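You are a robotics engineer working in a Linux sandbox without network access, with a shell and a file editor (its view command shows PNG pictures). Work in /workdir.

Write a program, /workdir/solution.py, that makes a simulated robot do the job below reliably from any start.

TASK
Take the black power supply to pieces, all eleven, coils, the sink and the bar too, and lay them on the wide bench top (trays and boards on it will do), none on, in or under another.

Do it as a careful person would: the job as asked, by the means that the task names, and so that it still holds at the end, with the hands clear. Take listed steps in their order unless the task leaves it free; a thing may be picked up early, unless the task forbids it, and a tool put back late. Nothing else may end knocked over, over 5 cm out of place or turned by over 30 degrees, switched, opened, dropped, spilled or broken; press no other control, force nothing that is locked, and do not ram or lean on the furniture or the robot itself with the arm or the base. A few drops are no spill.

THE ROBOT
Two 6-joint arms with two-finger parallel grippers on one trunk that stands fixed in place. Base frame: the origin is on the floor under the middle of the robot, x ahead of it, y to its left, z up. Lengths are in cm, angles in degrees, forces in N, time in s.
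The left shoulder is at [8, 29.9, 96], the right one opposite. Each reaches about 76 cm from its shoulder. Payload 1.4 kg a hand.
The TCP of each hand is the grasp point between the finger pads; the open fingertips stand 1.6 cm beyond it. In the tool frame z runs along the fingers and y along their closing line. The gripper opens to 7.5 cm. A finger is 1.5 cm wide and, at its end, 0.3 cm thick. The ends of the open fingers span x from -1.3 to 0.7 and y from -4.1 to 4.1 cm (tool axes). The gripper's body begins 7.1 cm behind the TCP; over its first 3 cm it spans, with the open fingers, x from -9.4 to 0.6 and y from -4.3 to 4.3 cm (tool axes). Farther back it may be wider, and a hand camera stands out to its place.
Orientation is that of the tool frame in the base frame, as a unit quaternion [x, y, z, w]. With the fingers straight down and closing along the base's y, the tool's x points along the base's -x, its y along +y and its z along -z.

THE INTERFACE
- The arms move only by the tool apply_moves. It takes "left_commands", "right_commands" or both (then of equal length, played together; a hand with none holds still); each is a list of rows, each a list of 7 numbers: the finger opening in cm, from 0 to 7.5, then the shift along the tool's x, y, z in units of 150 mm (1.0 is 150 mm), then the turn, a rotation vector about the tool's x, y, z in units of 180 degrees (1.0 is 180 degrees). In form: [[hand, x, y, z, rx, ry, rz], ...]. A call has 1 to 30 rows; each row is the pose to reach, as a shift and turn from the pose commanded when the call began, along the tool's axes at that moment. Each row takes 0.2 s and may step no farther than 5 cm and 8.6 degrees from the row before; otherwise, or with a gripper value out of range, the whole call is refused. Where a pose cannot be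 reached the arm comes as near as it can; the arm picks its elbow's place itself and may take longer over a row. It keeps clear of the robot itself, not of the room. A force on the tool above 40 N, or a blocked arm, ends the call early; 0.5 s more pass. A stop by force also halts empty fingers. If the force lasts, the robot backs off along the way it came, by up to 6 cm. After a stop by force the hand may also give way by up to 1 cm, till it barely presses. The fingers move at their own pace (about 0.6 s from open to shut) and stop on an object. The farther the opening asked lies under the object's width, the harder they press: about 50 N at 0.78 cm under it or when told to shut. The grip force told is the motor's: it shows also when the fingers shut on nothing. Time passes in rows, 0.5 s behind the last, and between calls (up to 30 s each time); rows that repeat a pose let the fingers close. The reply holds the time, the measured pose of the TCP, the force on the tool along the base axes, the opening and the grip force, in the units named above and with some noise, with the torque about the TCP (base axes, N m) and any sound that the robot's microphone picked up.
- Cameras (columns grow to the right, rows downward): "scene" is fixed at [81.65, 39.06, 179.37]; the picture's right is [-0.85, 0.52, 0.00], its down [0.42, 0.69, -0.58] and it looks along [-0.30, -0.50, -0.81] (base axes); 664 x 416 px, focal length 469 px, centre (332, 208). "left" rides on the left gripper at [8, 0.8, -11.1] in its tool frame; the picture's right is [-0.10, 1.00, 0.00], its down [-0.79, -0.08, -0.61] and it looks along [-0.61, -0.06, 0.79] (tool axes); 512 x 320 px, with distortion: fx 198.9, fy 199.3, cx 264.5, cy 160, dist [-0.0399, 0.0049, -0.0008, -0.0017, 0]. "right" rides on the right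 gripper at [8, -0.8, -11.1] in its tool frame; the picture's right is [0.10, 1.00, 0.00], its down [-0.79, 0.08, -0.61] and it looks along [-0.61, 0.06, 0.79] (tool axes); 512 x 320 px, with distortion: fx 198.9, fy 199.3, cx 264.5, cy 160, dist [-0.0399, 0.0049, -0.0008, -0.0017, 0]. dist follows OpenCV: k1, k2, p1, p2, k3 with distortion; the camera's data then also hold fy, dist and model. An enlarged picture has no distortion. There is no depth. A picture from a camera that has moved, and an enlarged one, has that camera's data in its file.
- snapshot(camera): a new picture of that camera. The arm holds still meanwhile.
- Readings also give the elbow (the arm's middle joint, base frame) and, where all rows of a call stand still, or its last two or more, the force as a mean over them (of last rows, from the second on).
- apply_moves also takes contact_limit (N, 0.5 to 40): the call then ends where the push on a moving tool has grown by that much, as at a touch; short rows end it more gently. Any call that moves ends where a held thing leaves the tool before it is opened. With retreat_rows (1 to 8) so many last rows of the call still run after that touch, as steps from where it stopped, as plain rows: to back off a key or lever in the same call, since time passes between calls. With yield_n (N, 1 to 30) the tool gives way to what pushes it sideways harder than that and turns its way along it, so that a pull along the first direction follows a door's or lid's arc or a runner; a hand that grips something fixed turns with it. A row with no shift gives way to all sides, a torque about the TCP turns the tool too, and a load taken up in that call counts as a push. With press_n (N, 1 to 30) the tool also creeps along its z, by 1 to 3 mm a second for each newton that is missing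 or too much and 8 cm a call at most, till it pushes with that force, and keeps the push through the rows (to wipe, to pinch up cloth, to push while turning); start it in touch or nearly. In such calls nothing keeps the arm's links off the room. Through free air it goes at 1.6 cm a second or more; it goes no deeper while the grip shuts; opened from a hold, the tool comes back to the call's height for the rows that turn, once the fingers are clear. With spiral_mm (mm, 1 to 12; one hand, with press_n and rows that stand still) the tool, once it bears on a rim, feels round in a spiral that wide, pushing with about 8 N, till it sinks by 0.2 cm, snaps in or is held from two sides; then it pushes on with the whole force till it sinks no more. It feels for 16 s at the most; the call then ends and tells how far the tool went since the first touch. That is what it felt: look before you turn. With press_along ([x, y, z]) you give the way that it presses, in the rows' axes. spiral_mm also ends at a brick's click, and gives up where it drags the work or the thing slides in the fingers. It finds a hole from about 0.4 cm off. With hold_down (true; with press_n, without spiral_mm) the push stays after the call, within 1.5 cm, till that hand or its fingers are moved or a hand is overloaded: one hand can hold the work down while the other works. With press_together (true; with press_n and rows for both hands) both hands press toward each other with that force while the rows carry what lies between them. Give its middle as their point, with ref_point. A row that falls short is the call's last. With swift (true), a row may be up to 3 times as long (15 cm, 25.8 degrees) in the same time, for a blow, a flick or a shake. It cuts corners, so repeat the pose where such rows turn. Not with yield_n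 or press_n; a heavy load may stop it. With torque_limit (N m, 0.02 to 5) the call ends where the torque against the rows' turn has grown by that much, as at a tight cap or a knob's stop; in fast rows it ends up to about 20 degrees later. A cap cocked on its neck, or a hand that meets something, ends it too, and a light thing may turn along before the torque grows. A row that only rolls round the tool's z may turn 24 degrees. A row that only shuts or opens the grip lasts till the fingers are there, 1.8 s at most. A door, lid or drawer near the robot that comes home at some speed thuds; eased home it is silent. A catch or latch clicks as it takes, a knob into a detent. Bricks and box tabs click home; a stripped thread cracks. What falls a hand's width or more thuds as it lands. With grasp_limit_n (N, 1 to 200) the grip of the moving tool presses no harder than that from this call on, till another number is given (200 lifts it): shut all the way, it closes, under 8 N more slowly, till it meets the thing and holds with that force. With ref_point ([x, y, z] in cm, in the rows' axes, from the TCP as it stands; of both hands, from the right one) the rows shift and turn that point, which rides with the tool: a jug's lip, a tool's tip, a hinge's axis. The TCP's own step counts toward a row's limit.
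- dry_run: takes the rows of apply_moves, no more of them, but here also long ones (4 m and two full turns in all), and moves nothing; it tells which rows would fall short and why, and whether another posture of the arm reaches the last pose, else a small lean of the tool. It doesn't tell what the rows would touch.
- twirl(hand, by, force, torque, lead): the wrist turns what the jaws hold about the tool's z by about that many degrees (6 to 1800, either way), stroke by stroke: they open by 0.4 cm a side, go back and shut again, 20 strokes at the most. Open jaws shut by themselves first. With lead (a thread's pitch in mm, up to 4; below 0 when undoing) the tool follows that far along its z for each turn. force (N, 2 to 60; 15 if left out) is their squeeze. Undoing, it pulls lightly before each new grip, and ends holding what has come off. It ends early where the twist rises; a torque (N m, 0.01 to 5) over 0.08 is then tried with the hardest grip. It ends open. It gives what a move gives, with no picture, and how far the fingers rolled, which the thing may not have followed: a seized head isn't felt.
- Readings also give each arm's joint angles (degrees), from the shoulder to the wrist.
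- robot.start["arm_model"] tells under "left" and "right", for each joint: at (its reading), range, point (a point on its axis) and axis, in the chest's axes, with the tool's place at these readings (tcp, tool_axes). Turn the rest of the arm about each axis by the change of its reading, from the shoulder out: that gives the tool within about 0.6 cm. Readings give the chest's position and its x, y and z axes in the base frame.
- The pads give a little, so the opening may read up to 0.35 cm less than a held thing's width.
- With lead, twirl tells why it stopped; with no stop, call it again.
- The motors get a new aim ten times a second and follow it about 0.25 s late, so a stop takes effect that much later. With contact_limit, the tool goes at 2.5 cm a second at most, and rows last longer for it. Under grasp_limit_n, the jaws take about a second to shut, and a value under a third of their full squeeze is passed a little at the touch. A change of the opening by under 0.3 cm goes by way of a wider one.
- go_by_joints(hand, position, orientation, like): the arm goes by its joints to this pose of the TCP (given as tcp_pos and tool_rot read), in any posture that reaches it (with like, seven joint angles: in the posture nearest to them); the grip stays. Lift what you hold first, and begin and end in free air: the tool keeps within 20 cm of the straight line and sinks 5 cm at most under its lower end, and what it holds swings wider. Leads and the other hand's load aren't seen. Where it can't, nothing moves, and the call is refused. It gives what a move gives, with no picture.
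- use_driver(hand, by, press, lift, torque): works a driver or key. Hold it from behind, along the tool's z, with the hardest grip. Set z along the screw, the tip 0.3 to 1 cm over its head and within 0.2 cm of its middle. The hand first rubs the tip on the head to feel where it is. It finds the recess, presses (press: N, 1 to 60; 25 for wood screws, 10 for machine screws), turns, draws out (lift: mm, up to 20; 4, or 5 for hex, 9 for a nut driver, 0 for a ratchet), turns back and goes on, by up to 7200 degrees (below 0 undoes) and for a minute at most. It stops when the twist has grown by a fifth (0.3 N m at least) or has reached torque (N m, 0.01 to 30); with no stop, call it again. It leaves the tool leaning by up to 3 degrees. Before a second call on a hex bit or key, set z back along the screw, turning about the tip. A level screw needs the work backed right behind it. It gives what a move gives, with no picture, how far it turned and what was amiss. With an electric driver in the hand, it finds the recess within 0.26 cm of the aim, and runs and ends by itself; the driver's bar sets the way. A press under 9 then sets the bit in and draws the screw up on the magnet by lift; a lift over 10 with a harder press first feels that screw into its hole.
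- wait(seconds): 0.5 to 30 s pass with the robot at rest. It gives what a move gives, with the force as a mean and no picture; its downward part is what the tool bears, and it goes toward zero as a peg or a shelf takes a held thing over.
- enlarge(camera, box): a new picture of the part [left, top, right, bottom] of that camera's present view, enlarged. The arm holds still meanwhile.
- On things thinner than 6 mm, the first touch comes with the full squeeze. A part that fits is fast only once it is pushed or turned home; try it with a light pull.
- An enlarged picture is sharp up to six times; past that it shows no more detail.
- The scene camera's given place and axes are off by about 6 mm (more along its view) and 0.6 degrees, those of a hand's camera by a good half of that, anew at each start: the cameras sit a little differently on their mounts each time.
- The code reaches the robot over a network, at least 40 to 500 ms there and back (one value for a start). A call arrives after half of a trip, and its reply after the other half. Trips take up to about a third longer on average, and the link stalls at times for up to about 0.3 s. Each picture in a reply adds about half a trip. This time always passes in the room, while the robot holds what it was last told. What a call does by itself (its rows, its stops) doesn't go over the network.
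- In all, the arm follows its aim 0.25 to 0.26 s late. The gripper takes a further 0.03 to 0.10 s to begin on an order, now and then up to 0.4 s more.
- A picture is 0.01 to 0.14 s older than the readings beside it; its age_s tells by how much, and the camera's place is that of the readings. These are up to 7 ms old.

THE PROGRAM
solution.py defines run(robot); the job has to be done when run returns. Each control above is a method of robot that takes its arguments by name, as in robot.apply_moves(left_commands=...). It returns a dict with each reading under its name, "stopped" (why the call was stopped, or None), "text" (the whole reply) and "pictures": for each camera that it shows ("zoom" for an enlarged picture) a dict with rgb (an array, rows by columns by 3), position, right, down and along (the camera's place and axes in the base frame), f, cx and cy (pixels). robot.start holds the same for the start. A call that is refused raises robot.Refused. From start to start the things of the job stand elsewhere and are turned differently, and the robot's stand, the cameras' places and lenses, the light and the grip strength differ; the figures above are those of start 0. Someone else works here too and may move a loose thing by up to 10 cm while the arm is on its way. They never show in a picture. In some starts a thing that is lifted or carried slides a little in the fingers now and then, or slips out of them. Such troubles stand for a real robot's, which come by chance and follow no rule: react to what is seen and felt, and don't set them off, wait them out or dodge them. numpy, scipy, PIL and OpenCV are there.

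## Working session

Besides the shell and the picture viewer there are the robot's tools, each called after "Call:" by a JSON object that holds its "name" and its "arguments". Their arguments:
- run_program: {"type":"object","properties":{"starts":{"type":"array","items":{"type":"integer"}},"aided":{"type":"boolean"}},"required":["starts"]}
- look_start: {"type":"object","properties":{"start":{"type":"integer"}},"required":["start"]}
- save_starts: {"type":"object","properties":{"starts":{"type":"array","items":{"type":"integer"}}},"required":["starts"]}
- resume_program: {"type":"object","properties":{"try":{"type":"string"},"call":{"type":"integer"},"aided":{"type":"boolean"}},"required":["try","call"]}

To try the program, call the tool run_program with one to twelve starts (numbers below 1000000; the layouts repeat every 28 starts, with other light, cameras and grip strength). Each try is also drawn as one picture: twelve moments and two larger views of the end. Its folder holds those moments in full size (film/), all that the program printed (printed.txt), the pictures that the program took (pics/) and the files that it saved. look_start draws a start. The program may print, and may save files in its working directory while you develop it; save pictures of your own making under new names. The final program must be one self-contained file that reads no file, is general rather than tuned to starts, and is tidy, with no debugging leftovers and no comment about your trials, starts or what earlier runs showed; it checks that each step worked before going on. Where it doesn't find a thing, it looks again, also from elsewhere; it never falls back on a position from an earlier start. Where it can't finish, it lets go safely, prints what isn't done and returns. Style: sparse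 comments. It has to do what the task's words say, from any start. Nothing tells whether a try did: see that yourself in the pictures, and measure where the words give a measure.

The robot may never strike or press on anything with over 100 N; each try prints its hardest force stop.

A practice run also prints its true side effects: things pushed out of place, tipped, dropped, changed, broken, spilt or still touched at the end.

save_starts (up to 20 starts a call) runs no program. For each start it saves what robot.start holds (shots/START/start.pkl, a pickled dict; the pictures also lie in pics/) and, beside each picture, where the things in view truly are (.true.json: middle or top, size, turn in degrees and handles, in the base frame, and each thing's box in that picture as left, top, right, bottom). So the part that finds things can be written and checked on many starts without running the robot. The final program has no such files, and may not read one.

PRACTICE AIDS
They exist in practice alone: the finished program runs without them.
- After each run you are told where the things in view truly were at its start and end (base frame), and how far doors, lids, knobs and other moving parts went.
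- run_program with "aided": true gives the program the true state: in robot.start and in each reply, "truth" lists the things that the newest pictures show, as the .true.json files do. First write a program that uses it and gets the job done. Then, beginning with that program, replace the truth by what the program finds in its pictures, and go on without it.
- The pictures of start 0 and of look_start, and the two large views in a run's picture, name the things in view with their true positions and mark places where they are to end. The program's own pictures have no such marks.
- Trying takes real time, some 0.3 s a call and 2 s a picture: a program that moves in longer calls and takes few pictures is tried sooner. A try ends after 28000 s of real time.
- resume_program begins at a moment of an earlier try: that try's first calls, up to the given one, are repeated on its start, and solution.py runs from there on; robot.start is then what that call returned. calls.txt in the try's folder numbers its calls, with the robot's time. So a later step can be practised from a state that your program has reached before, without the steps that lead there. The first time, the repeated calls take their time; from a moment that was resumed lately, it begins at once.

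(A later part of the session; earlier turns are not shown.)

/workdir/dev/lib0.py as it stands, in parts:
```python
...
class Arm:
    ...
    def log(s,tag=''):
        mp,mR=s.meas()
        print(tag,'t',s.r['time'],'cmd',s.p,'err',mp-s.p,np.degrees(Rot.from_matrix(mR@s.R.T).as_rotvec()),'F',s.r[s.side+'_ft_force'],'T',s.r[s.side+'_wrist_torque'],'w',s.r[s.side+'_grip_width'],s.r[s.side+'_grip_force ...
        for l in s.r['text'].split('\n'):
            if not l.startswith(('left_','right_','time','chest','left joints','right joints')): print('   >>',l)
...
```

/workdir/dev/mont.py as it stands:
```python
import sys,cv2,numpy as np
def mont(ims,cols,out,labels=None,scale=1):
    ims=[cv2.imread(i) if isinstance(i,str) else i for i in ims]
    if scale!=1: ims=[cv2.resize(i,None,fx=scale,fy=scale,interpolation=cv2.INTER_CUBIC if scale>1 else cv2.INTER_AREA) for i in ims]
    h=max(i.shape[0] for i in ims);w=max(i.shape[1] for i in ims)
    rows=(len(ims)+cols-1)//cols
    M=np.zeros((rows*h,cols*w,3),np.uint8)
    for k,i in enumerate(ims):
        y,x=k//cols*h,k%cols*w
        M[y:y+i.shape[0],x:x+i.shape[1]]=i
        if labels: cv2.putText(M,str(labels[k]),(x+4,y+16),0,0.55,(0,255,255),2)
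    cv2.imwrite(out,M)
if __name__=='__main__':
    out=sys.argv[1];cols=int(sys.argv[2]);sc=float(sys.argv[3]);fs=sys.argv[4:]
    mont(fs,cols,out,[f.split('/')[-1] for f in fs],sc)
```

Call:
{"name": "run_program", "arguments": {"starts": [27,7,1], "aided": true}}

```text
start 27: the program ran to its end; ended at 180 s after 127 calls; force stops 0; side effects: none; picture: runs/006_start27/film.png
truly, at the start (base frame, cm): wide bench top top [50.0, -2.0, 76.0], turned -90.0 degrees; black supply chassis middle [37.9, 10.2, 80.1], turned -91.0 degrees; dusty supply fan middle [32.5, 13.2, 80.2], turned -91.0 degrees; black supply hood middle [37.9, 10.2, 81.4], turned -91.0 degrees; brass hood screw middle [44.2, 15.1, 84.9], turned -91.0 degrees; brass hood screw middle [31.6, 5.2, 84.9], turned -91.0 degrees; thumb screw middle [64.2, 15.0, 84.9], turned -90.0 degrees; dust brush middle [60.0, 33.0, 76.8], turned -86.0 degrees; sponge middle [69.0, 22.0, 77.6]; supply hood middle [70.0, 10.0, 80.4], turned -90.0 degrees; choke core middle [60.6, -24.7, 77.8], turned -125.0 degrees; sleeved loom middle [68.9, 34.6, 76.8]; pliers middle [65.4, -12.8, 76.8], turned -15.0 degrees; dead supply board middle [69.5, 10.0, 79.2], turned -90.0 degrees; copper coil middle [60.2, -26.0, 77.8], turned -125.0 degrees; copper coil middle [61.6, -23.9, 77.8], turned -125.0 degrees
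truly, at the end (base frame, cm): wide bench top top [50.0, -2.0, 76.0], turned -90.0 degrees; black supply chassis middle [37.9, 10.2, 80.1], turned -91.0 degrees; dusty supply fan middle [32.5, 13.2, 80.2], turned -91.0 degrees; black supply hood middle [37.9, 10.2, 81.4], turned -91.0 degrees; brass hood screw middle [44.2, 15.1, 84.9], turned -91.0 degrees; brass hood screw middle [31.6, 5.2, 84.9], turned -91.0 degrees; dust brush middle [60.0, 33.0, 76.8], turned -86.0 degrees; choke core middle [61.5, -34.2, 77.8], turned -70.0 degrees; copper coil middle [60.2, -26.0, 77.8], turned -125.0 degrees; copper coil middle [61.5, -32.9, 77.8], turned -70.0 degrees; choke core middle [60.6, -24.7, 77.8], turned -125.0 degrees; copper coil middle [62.3, -35.2, 77.8], turned -70.0 degrees; copper coil middle [61.6, -23.9, 77.8], turned -125.0 degrees; scrap scale tare button middle [60.4, 51.0, 77.9], slid to -0.0 (shut 0.0, open 0.2)
truly, parts that move: supply rocker switch turns from -11 (shut) to 11 (open) degrees: -11 at the start, -11 to -11 on the way, -11 at the end; scrap scale tare button slides from 0 (shut) to 2 (open) mm: -0 at the start, -0 to -0 on the way, -0 at the end
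 [34.56 11.75 95.48] err [-0.03  0.    0.14] [0.4  0.13 0.21] F [-1.2, -1.1, -0.2] T [-0.02, 0.04, -0.01] w 7.5 0.1 J [ 59.   40.5  56.4  59.9 109.4  38.1]
 t 147.7 cmd [35.09 12.87 92.57] err [-0.12 -0.09  0.22] [-0.32 -0.16 -0.41] F [0.2, -1.0, -0.3] T [-0.03, 0.0, 0.0] w 7.5 0.0 J [ 57.7  44.1  56.3  56.9 104.7  37. ]
 t 151.0 cmd [36.49  8.17 94.16] err [-0.02  0.12 -0.38] [-0.23  0.08 -0.1 ] F [0.1, 0.9, -0.4] T [0.02, 0.01, -0.01] w 7.5 0.2 J [ 55.1  43.   55.3  64.2  92.3 -33.9]
 t 154.8 cmd [37.23  3.97 98.16] err [-0.14 -0.04 -0.35] [-0.29  0.26  0.42] F [-1.1, 0.2, -0.4] T [0.0, 0.02, -0.01] w 7.5 0.0 J [44.9 31.7 64.8 64.1 93.3 45.2]
 t 157.3 cmd [42.87  6.52 90.85] err [-0.12 -0.11  0.34] [-0.15 -0.24 -0.13] F [-0.5, -1.0, 0.7] T [-0.02, 0.0, 0.0] w 7.5 0.0 J [44.8 38.4 70.9 40.6 90.9  2.4]
 t 160.1 cmd [35.94 -3.22 95.17] err [ 0.08  0.22 -0.22] [-0.28 -0.57  0.34] F [1.2, 1.4, 0.3] T [0.01, 0.0, 0.04] w 7.5 0.1 J [36.3 23.8 82.8 59.8 86.  40.2]
 t 162.5 cmd [37.3   8.87 91.71] err [-0.18 -0.35  0.09] [-0.12  0.63  0.17] F [0.0, -0.5, -0.9] T [-0.02, 0.03, 0.02] w 7.5 0.0 J [ 51.8  32.5  79.1  41.4 103.   46.2]
 t 165.0 cmd [ 32.57  -0.37 102.96] err [ 0.04 -0.02 -0.36] [-0.06  0.47 -0.32] F [0.6, 0.4, 0.4] T [0.04, 0.01, 0.0] w 7.5 0.1 J [ 53.9  17.4  75.4  65.1 108.4  16.5]
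 t 167.1 cmd [ 32.57  -0.37 102.96] err [-0.    0.03 -0.36] [-0.09  0.47 -0.22] F [0.1, -0.2, 0.2] T [0.02, 0.01, 0.02] w 7.5 0.0 J [ 54.   17.4  75.4  65.1 108.5  16.5]
 t 169.2 cmd [ 32.57  -0.37 102.96] err [ 0.02  0.   -0.31] [-0.17  0.33 -0.24] F [-0.3, -0.2, -0.7] T [0.0, 0.01, -0.02] w 4.02 0.1 J [ 54.1  17.3  75.4  65.1 108.7  16.6]
 t 171.4 cmd [ 32.57  -0.37 102.96] err [-0.02 -0.06 -0.12] [-0.09  0.36 -0.11] F [-0.1, -1.4, -1.5] T [0.04, -0.01, 0.0] w 2.01 0.0 J [ 54.   17.1  75.2  65.4 108.6  16.4]
 t 173.5 cmd [ 32.57  -0.37 102.96] err [ 0.02 -0.02 -0.1 ] [ 0.08  0.29 -0.18] F [-0.1, 0.6, 0.5] T [-0.02, 0.04, 0.02] w 0.01 40.9 J [ 54.   17.1  75.3  65.2 108.6  16.4]
 t 175.2 cmd [ 32.57  -0.37 102.96] err [ 0.02 -0.07  0.03] [-0.06  0.23 -0.07] F [0.1, -0.5, -0.3] T [0.0, -0.05, -0.04] w 7.48 0.0 J [ 54.   17.1  74.9  65.5 108.6  16.3]
 t 176.6 cmd [28.29 -0.37 98.  ] err [0.2  0.17 0.37] [ 0.34 -0.73  0.27] F [-0.1, -0.1, 0.8] T [0.0, 0.01, -0.02] w 7.48 0.1 J [52.3 22.4 75.9 71.7 94.1 21.7]
 t 179.9 cmd [ 25. -35. 100.] err [ 0.03 -0.05  0.17] [-0.11  0.11 -0.  ] F [-2.2, 0.2, -1.5] T [-0.02, -0.03, 0.03] w 7.48 0.0 J [-12.1  -6.9 106.1  80.8  90.1 -12.1]

start 7: the program ran to its end; ended at 190 s after 127 calls; force stops 0; side effects: none; picture: runs/006_start7/film.png
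truly, at the start (base frame, cm): wide bench top top [45.0, 3.0, 76.0], turned -90.0 degrees; black supply chassis middle [40.8, 10.0, 80.1], turned -77.0 degrees; dusty supply fan middle [34.8, 11.7, 80.2], turned -77.0 degrees; black supply hood middle [40.8, 10.0, 81.4], turned -77.0 degrees; brass hood screw middle [45.7, 16.3, 84.9], turned -77.0 degrees; brass hood screw middle [35.9, 3.8, 84.9], turned -77.0 degrees; thumb screw middle [59.2, 20.0, 84.9], turned -90.0 degrees; choke core middle [55.6, -19.7, 77.8], turned -125.0 degrees; copper coil middle [55.2, -21.0, 77.8], turned -125.0 degrees; copper coil middle [56.6, -18.9, 77.8], turned -125.0 degrees; supply hood middle [65.0, 15.0, 80.4], turned -90.0 degrees; pliers middle [60.4, -7.8, 76.8], turned -15.0 degrees; dust brush middle [55.0, 38.0, 76.8], turned -86.0 degrees; steel yoke middle [58.1, -21.5, 77.8], turned -125.0 degrees; dead supply board middle [64.5, 15.0, 79.2], turned -90.0 degrees; copper coil middle [56.5, -27.9, 77.8], turned -70.0 degrees
truly, at the end (base frame, cm): wide bench top top [45.0, 3.0, 76.0], turned -90.0 degrees; black supply chassis middle [40.8, 10.0, 80.1], turned -77.0 degrees; dusty supply fan middle [34.8, 11.7, 80.2], turned -77.0 degrees; black supply hood middle [40.8, 10.0, 81.4], turned -77.0 degrees; brass hood screw middle [45.7, 16.3, 84.9], turned -77.0 degrees; brass hood screw middle [35.9, 3.8, 84.9], turned -77.0 degrees; dust brush middle [55.0, 38.0, 76.8], turned -86.0 degrees; choke core middle [56.5, -29.2, 77.8], turned -70.0 degrees; copper coil middle [56.5, -27.9, 77.8], turned -70.0 degrees; copper coil middle [57.3, -30.2, 77.8], turned -70.0 degrees; copper coil middle [55.2, -21.0, 77.8], turned -125.0 degrees; thumb screw middle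 [59.2, 20.0, 84.9], turned -90.0 degrees; choke core middle [55.6, -19.7, 77.8], turned -125.0 degrees; steel yoke middle [59.4, -28.1, 77.8], turned -70.0 degrees; copper coil middle [56.6, -18.9, 77.8], turned -125.0 degrees; steel yoke middle [58.1, -21.5, 77.8], turned -125.0 degrees
truly, parts that move: supply rocker switch turns from -11 (shut) to 11 (open) degrees: -11 at the start, -11 to -11 on the way, -11 at the end; scrap scale tare button slides from 0 (shut) to 2 (open) mm: -0 at the start, -0 to -0 on the way, -0 at the end
.4 44.2 61.1 44.4 89.7  0.6]
 t 150.1 cmd [38.84 -3.42 95.17] err [ 0.13  0.42 -0.27] [-0.07 -0.5   0.71] F [0.5, -0.1, -0.2] T [-0.01, -0.02, 0.0] w 7.52 0.1 J [33.8 29.7 74.4 62.5 85.2 37.4]
 t 152.7 cmd [40.2   8.67 91.71] err [ 0.05 -0.17  0.32] [0.15 0.29 0.08] F [-0.7, -1.5, 0.2] T [-0.01, 0.05, 0.01] w 7.52 0.1 J [ 48.8  36.8  71.9  43.4 101.7  43.5]
 t 155.7 cmd [ 35.47  -0.57 102.96] err [-0.08  0.12 -0.37] [-0.17  0.33 -0.24] F [-0.1, 0.3, -0.2] T [0.0, 0.02, 0.01] w 7.52 0.0 J [ 50.7  21.   70.7  65.1 107.3  13.2]
 t 158.3 cmd [ 35.21  -0.74 102.39] err [-0.03  0.11 -0.11] [-0.32  0.12  0.31] F [-1.1, -1.0, -1.2] T [0.01, -0.03, 0.04] w 7.52 0.1 J [41.2 19.4 73.1 64.8 87.9 31.4]
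 t 161.7 cmd [ 34.6    4.34 101.11] err [-0.09 -0.02  0.24] [ 0.48 -0.4  -0.29] F [-0.9, -0.5, -0.4] T [0.04, 0.02, 0.02] w 7.52 0.0 J [ 51.1  36.9  47.1  79.5  85.9 -25.1]
 t 165.0 cmd [38.1  -0.49 98.03] err [-0.08  0.17 -0.25] [0.01 0.32 0.3 ] F [0.7, 0.8, 0.1] T [-0.01, 0.04, 0.05] w 7.52 0.1 J [43.8 25.2 74.5 58.3 98.3 22.3]
 t 167.6 cmd [44.41 -2.27 99.63] err [-0.16  0.12 -0.14] [-0.02 -0.2  -0.06] F [-2.2, -0.7, -1.7] T [0.0, 0.02, -0.02] w 7.52 0.1 J [ 33.3  45.5  37.1  80.7  77.1 -19.8]
 t 172.1 cmd [32.55 -0.31 95.61] err [-0.07  0.08 -0.11] [-0.    0.28  0.29] F [1.5, -0.3, 0.7] T [0.02, 0.0, 0.06] w 7.52 0.0 J [41.2 12.5 99.  53.5 88.  99.1]
 t 174.5 cmd [32.55 -0.31 95.61] err [-0.08  0.08 -0.12] [-0.    0.28  0.29] F [1.4, 0.5, -0.1] T [-0.01, 0.02, 0.03] w 7.52 0.1 J [41.2 12.5 99.  53.5 88.  99.1]
 t 176.8 cmd [32.55 -0.31 95.61] err [-0.07  0.05 -0.16] [0.04 0.13 0.28] F [0.6, 1.1, -0.2] T [0.0, 0.01, 0.01] w 4.0 0.1 J [41.2 12.4 99.3 53.3 88.  99.1]
 t 179.0 cmd [32.55 -0.31 95.61] err [-0.11  0.03 -0.15] [-0.    0.3   0.19] F [0.5, -0.5, -0.1] T [0.0, 0.0, 0.02] w 2.01 0.0 J [41.2 12.4 99.2 53.5 88.  99.1]
 t 181.3 cmd [32.55 -0.31 95.61] err [-0.12  0.07 -0.14] [-0.    0.3   0.19] F [-0.7, -0.3, -0.7] T [-0.01, 0.02, -0.01] w 0.0 39.8 J [41.3 12.4 99.2 53.4 88.  99.2]
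 t 183.1 cmd [32.55 -0.31 95.61] err [-0.11  0.03 -0.14] [0.1  0.24 0.19] F [0.3, 0.0, -0.9] T [0.02, -0.02, 0.01] w 7.43 0.0 J [41.2 12.3 99.3 53.4 88.  99.2]
 t 186.5 cmd [28.27 -0.31 98.  ] err [-0.08  0.01  0.12] [ 0.26  0.22 -0.31] F [-0.5, -1.1, -0.3] T [0.05, -0.04, -0.01] w 7.43 0.0 J [52.2 22.4 76.4 71.9 93.5 22.3]
 t 189.8 cmd [ 25. -35. 100.] err [ 0.18 -0.01  0.09] [ 0.11 -0.11  0.11] F [0.1, 0.8, -1.1] T [0.01, -0.02, 0.0] w 7.43 0.0 J [-12.1  -6.8 106.2  80.5  89.9 -12.1]

start 1: the program ran to its end; ended at 196 s after 127 calls; force stops 0; side effects: none; picture: runs/006_start1/film.png
truly, at the start (base frame, cm): wide bench top top [45.0, -7.0, 76.0], turned -90.0 degrees; black supply chassis middle [43.9, 5.4, 80.1], turned -91.0 degrees; dusty supply fan middle [38.5, 8.5, 80.2], turned -91.0 degrees; black supply hood middle [43.9, 5.4, 81.4], turned -91.0 degrees; brass hood screw middle [50.2, 10.2, 84.9], turned -91.0 degrees; brass hood screw middle [37.6, 0.6, 84.9], turned -91.0 degrees; thumb screw middle [59.2, 10.0, 84.9], turned -90.0 degrees; pliers middle [60.4, -17.8, 76.8], turned -15.0 degrees; choke core middle [55.6, -29.7, 77.8], turned -125.0 degrees; dust brush middle [55.0, 28.0, 76.8], turned -86.0 degrees; copper coil middle [56.6, -28.9, 77.8], turned -125.0 degrees; copper coil middle [55.2, -31.0, 77.8], turned -125.0 degrees; supply hood middle [65.0, 5.0, 80.4], turned -90.0 degrees; sponge middle [64.0, 17.0, 77.6]; copper coil middle [56.5, -37.9, 77.8], turned -70.0 degrees; choke core middle [56.5, -39.2, 77.8], turned -70.0 degrees
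truly, at the end (base frame, cm): wide bench top top [45.0, -7.0, 76.0], turned -90.0 degrees; black supply chassis middle [43.9, 5.4, 80.1], turned -91.0 degrees; black supply hood middle [43.9, 5.4, 81.4], turned -91.0 degrees; brass hood screw middle [50.2, 10.2, 84.9], turned -91.0 degrees; brass hood screw middle [37.6, 0.6, 84.9], turned -91.0 degrees; copper coil middle [55.2, -31.0, 77.8], turned -125.0 degrees; choke core middle [55.6, -29.7, 77.8], turned -125.0 degrees; choke core middle [56.5, -39.2, 77.8], turned -70.0 degrees; dust brush middle [55.0, 28.0, 76.8], turned -86.0 degrees; copper coil middle [56.5, -37.9, 77.8], turned -70.0 degrees; scrap scale tare button middle [55.4, 46.0, 77.9], slid to -0.0 (shut 0.0, open 0.2); copper coil middle [56.6, -28.9, 77.8], turned -125.0 degrees; copper coil middle [57.3, -40.2, 77.8], turned -70.0 degrees; steel yoke middle [59.4, -38.1, 77.8], turned -70.0 degrees; mended supply connector middle [62.5, 36.0, 76.5], turned 0.0 degrees; start bridge middle [62.5, 38.0, 76.5], turned 0.0 degrees
truly, parts that move: supply rocker switch turns from -11 (shut) to 11 (open) degrees: -11 at the start, -11 to -11 on the way, -11 at the end; scrap scale tare button slides from 0 (shut) to 2 (open) mm: -0 at the start, -0 to -0 on the way, -0 at the end
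 t 156.8 cmd [41.09  8.07 92.57] err [-0.31  0.09  0.07] [-0.22 -0.04  0.09] F [-1.5, -0.6, -0.5] T [-0.02, 0.0, -0.01] w 7.48 0.0 J [ 48.8  42.7  59.3  53.5 100.7  28.3]
 t 160.3 cmd [42.49  3.37 94.16] err [0.01 0.17 0.27] [ 0.19 -0.14 -0.24] F [-0.8, -0.2, 0.0] T [0.01, -0.01, 0.0] w 7.48 0.2 J [ 45.8  43.1  53.7  65.1  89.4 -42.7]
 t 164.7 cmd [43.23 -0.83 98.16] err [-0.05  0.09 -0.33] [-0.15  0.4   0.22] F [2.8, 1.5, 1.2] T [0.0, 0.05, -0.03] w 7.48 0.0 J [35.1 36.2 57.6 66.4 90.  36.1]
 t 167.5 cmd [48.87  1.72 90.85] err [-0.06 -0.1   0.15] [-0.07 -0.06 -0.23] F [0.2, 0.6, 0.0] T [0.0, 0.04, -0.01] w 7.48 0.1 J [35.7 42.7 64.2 43.4 86.2 -5.3]
 t 170.5 cmd [41.94 -8.02 95.17] err [ 0.07  0.22 -0.21] [-0.14 -0.1   0.28] F [1.1, 0.7, 0.3] T [-0.04, -0.03, 0.01] w 7.48 0.1 J [26.1 30.8 72.5 64.3 83.4 30.3]
 t 173.2 cmd [43.3   4.07 91.71] err [ 0.2  -0.08  0.53] [0.32 0.05 0.34] F [-0.8, 0.5, 0.4] T [0.02, 0.03, 0.0] w 7.48 0.0 J [42.  33.8 76.5 40.3 98.3 37.2]
 t 175.9 cmd [ 38.57  -5.17 102.96] err [ 0.1   0.14 -0.47] [-0.08  0.72 -0.09] F [0.3, -1.3, -0.4] T [0.02, -0.03, -0.02] w 7.48 0.0 J [ 42.3  17.9  75.2  61.8 103.5   5.3]
 t 178.8 cmd [38.28  3.96 98.91] err [ 0.27 -0.04 -0.15] [-0.07 -0.08 -0.44] F [-2.0, -1.1, -2.1] T [0.0, -0.01, 0.03] w 7.48 0.1 J [ 48.4  45.5  38.6  80.5  91.1 -19.9]
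 t 181.4 cmd [38.28  3.96 98.91] err [ 0.27 -0.03 -0.14] [-0.07 -0.08 -0.44] F [-1.4, -1.7, -0.6] T [0.0, -0.03, -0.03] w 7.48 0.0 J [ 48.4  45.5  38.5  80.5  91.1 -19.9]
 t 183.8 cmd [38.28  3.96 98.91] err [0.29 0.08 0.16] [ 0.24 -0.18 -0.19] F [-0.1, -1.1, 0.0] T [-0.01, -0.01, -0.02] w 3.99 0.0 J [ 48.4  46.   36.9  81.4  90.9 -20.1]
 t 186.1 cmd [38.28  3.96 98.91] err [ 0.27  0.04 -0.11] [-0.22  0.07 -0.12] F [0.7, 0.8, 1.3] T [-0.02, 0.03, 0.02] w 2.01 0.0 J [ 48.4  46.5  36.6  81.7  91.  -20.2]
 t 188.5 cmd [38.28  3.96 98.91] err [ 0.23  0.05 -0.12] [-0.28  0.16 -0.12] F [-0.3, -1.1, -1.5] T [0.01, -0.02, -0.03] w 0.01 41.0 J [ 48.5  46.5  36.7  81.7  91.  -20.1]
 t 190.5 cmd [38.28  3.96 98.91] err [ 0.26  0.03 -0.11] [-0.3   0.16 -0.02] F [-0.1, 0.2, -0.9] T [-0.03, 0.01, -0.01] w 7.47 0.1 J [ 48.4  46.5  36.7  81.7  90.9 -20.3]
 t 192.5 cmd [31.14  3.96 98.  ] err [ 0.13 -0.06 -0.39] [-0.32  0.54 -0.12] F [1.3, 1.8, 0.5] T [-0.03, 0.07, 0.04] w 7.47 0.0 J [52.5 37.2 55.1 79.  93.6 22.3]
 t 196.3 cmd [ 25. -35. 100.] err [0.   0.03 0.22] [-0.11 -0.23 -0.11] F [0.4, -0.2, 0.0] T [0.0, 0.02, -0.02] w 7.47 0.2 J [-12.   -7.2 106.2  80.8  90.  -11.9]
```

```bash
ls /workdir/runs /workdir/runs/*27
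```

```text
/workdir/runs:
002_start1
004_start0
005_start26
006_start1
006_start27
006_start7

/workdir/runs/006_start27:
calls.txt
film
film.png
log.pkl
pics
printed.txt
solution.py
```

```bash
cd /workdir; ls -l --time-style=full-iso runs/006*/log.pkl; python3 - <<'E'
import sys;sys.path.insert(0,'dev')
from mont import *
import pickle
d=pickle.load(open('runs/006_start1/log.pkl','rb'))['log']
ims=[e['pic']['rgb'][...,::-1].copy() for e in d if e['tag']!='s']
mont(ims[:8]+ims[24:28]+ims[28:32]+ims[-4:],4,'viz/a.png')
E
```

```text
-rw-r--r-- 1 agent agent 33721453 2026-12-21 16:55:28.714655400 +0000 runs/006_start1/log.pkl
-rw-r--r-- 1 agent agent 33694668 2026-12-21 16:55:13.146654863 +0000 runs/006_start27/log.pkl
-rw-r--r-- 1 agent agent 33712699 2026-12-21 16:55:26.730655332 +0000 runs/006_start7/log.pkl
```

View /workdir/viz/a.png

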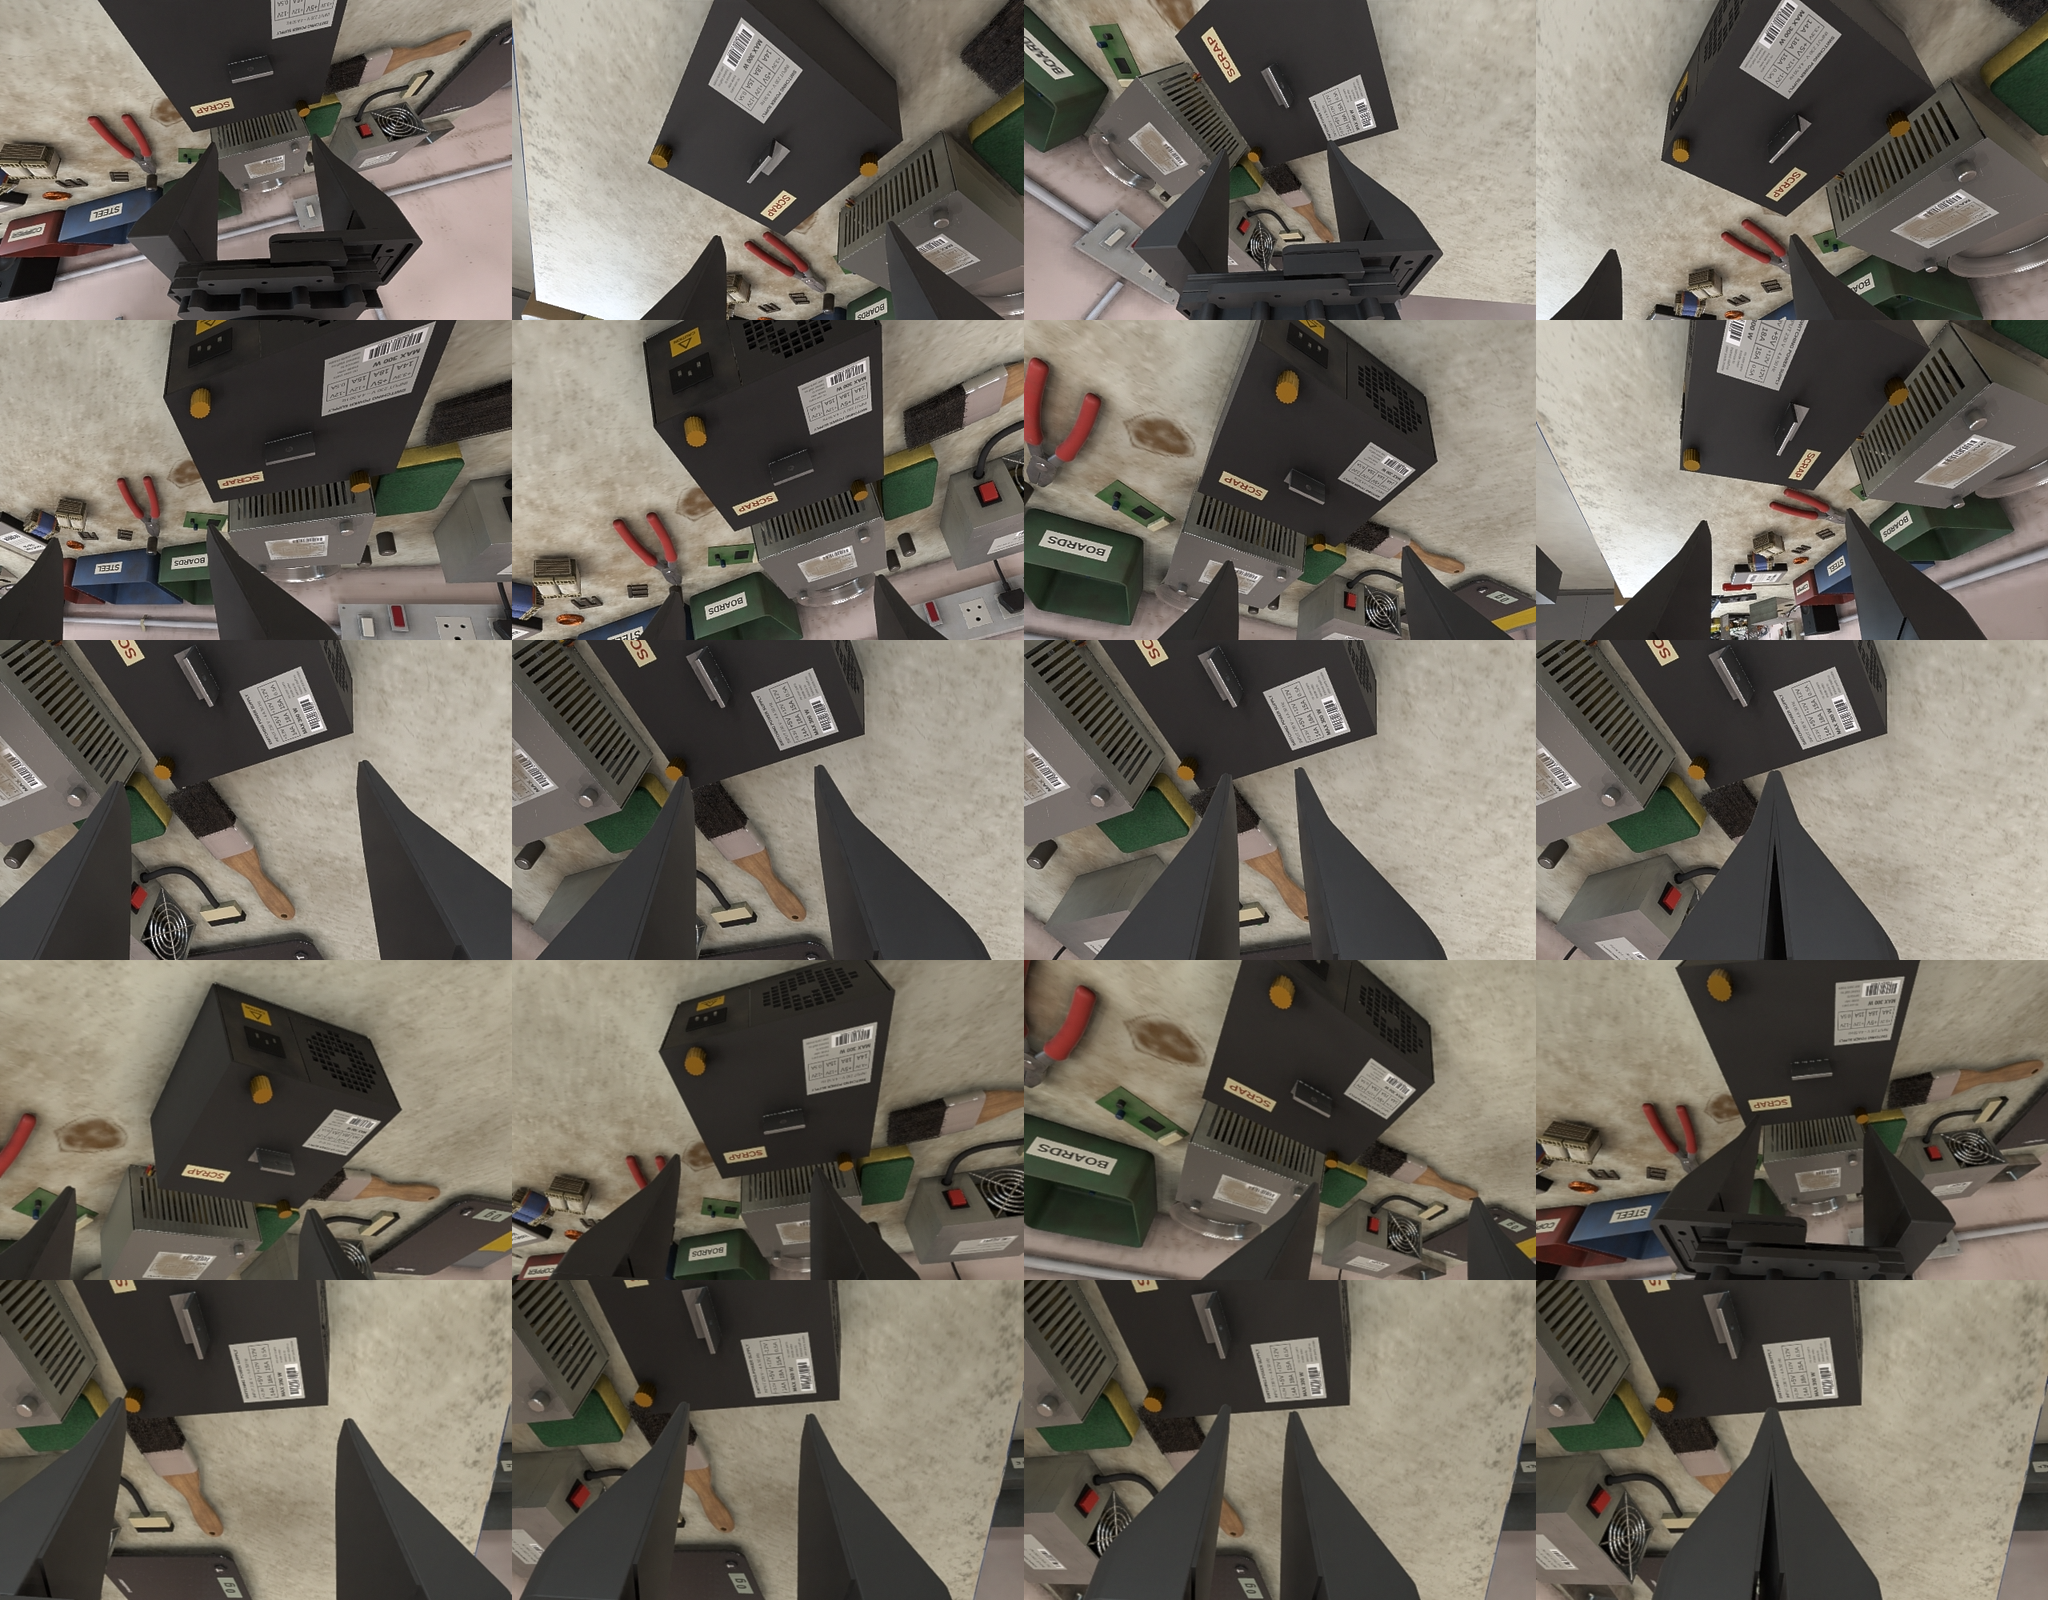

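```bash
cd /workdir; python3 - <<'E'
import cv2,numpy as np,json
im=cv2.imread('runs/005_start26/pics/005_zoom.png')
c=json.load(open('runs/005_start26/pics/005_zoom.json'));print(c)
big=cv2.resize(im[:300,80:400],None,fx=4,fy=4,interpolation=cv2.INTER_CUBIC)
cv2.imwrite('viz/a.png',big)
E
```

```text
{'position': [32.26, 19.25, 109.07], 'right': [0.4268, 0.9043, -0.0054], 'down': [0.7133, -0.333, 0.6167], 'along': [0.5559, -0.2672, -0.7872], 'f': 325.0, 'cx': 267.6, 'cy': 289.2, 'age_s': 0.022}
```

View /workdir/viz/a.png

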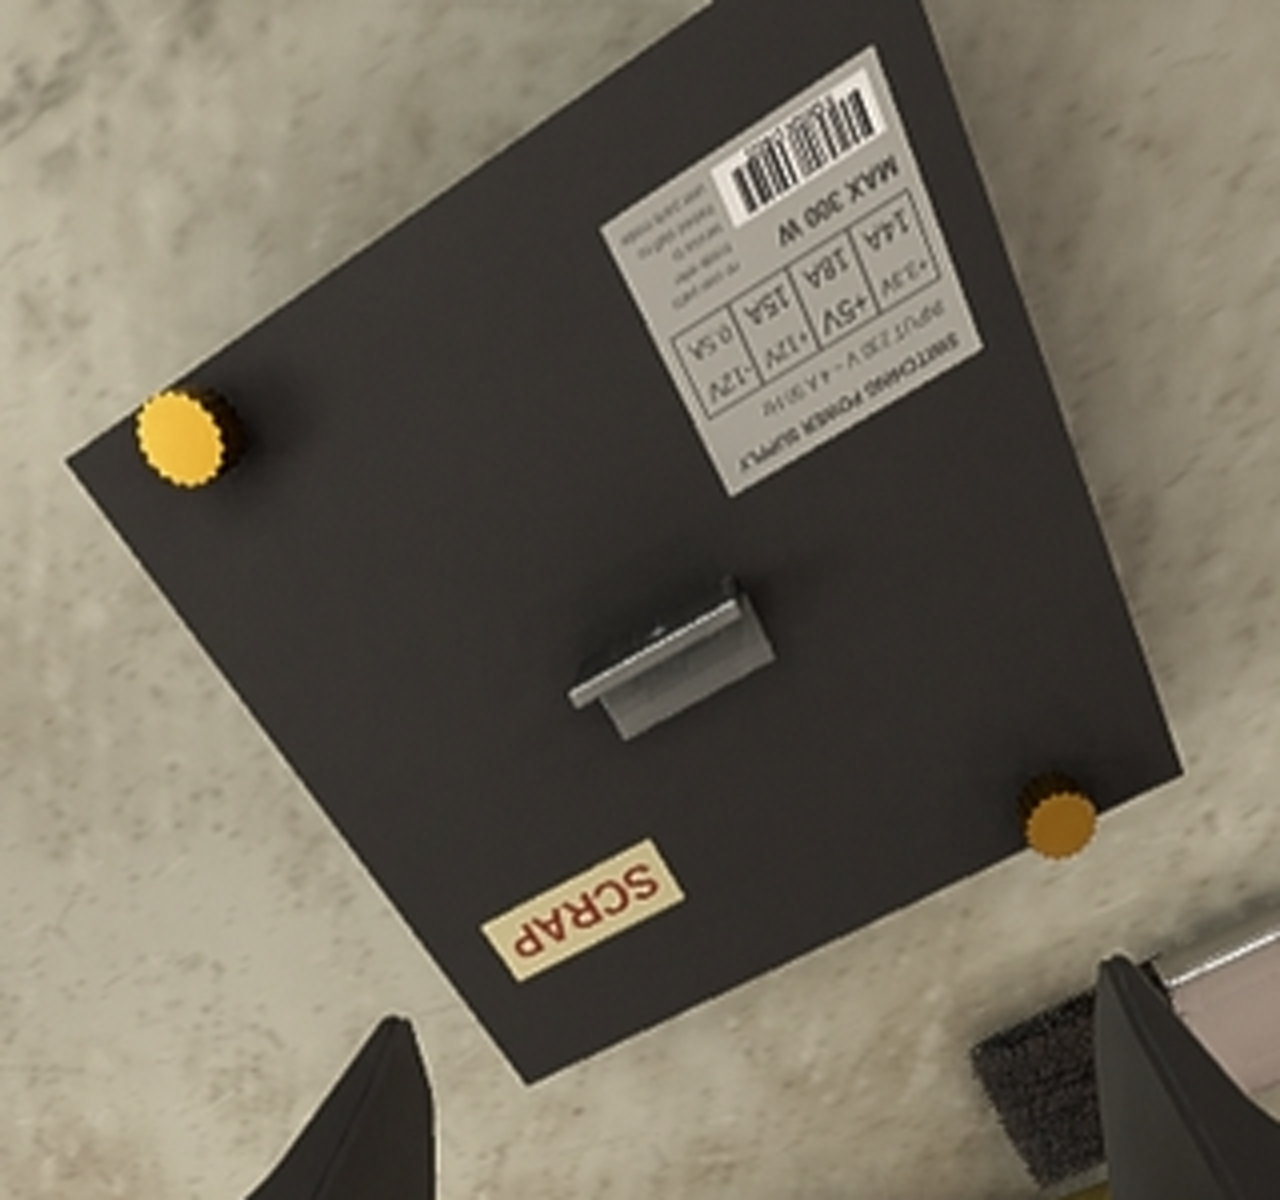

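```bash
cd /workdir; python3 - <<'E'
import cv2,numpy as np,json
from scipy.spatial.transform import Rotation as Rot
np.set_printoptions(precision=2,suppress=True)
c=json.load(open('runs/005_start26/pics/005_zoom.json'))
h=lambda p:np.r_[p,1.]
D=np.cross(np.cross(h((66,461)),h((712,0))),np.cross(h((1184,772)),h((922,0))));D=D[:2]/D[2]
P=np.array([(66,461),(528,1086),(1184,772),D])/4+[80,0]
X=np.array([(7.5,-7),(7.5,7),(-7.5,7),(-7.5,-7)])
H,_=cv2.findHomography(P,X)
L=np.array([(599,228),(872,44),(984,347),(731,497),(481,926),(650,838),(688,896),(520,983),(626,742),(776,657)])/4+[80,0]
print(cv2.perspectiveTransform(L[None],H)[0])
K=np.array([[c['f'],0,c['cx']],[0,c['f'],c['cy']],[0,0,1]])
Rz=Rot.from_euler('z',-88,degrees=True).as_matrix()
W=np.c_[X,np.zeros(4)]@Rz.T+[37.7,15.7,84.4]
ok,r,t=cv2.solvePnP(W,P,K,None,flags=cv2.SOLVEPNP_SQPNP)
R=cv2.Rodrigues(r)[0];C=-R.T@t.ravel()
print(cv2.projectPoints(W,r,t,K,None)[0][:,0]-P)
R0=np.array([c['right'],c['down'],c['along']])
print(C,c['position'],np.degrees(Rot.from_matrix(R.T@R0).as_rotvec()))
for u,z in (((182,438),86.0),((1060,825),86.0),((573,699),86.6),((737,603),86.6)):
    d=R.T@np.linalg.solve(K,h(np.array(u)/4+[80,0]));p=C+d*(z-C[2])/d[2];print(Rz.T@(p-[37.7,15.7,76]))
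E
```

```text
[[-2.06 -5.51]
 [-6.67 -5.5 ]
 [-6.71 -1.27]
 [-2.08 -1.27]
 [ 6.21  3.3 ]
 [ 2.19  3.31]
 [ 2.13  4.73]
 [ 6.23  4.77]
 [ 1.64  1.46]
 [-1.57  1.43]]
[[-0.3  -0.34]
 [ 0.28 -0.05]
 [ 0.13  0.11]
 [-0.27  0.33]]
[ 33.24  19.44 108.99] [32.26, 19.25, 109.07] [ 1.9   2.37 -0.66]
[ 4.94 -6.2  10.  ]
[-4.95  6.14 10.  ]
[ 1.57 -0.1  10.6 ]
[-1.59 -0.14 10.6 ]
```

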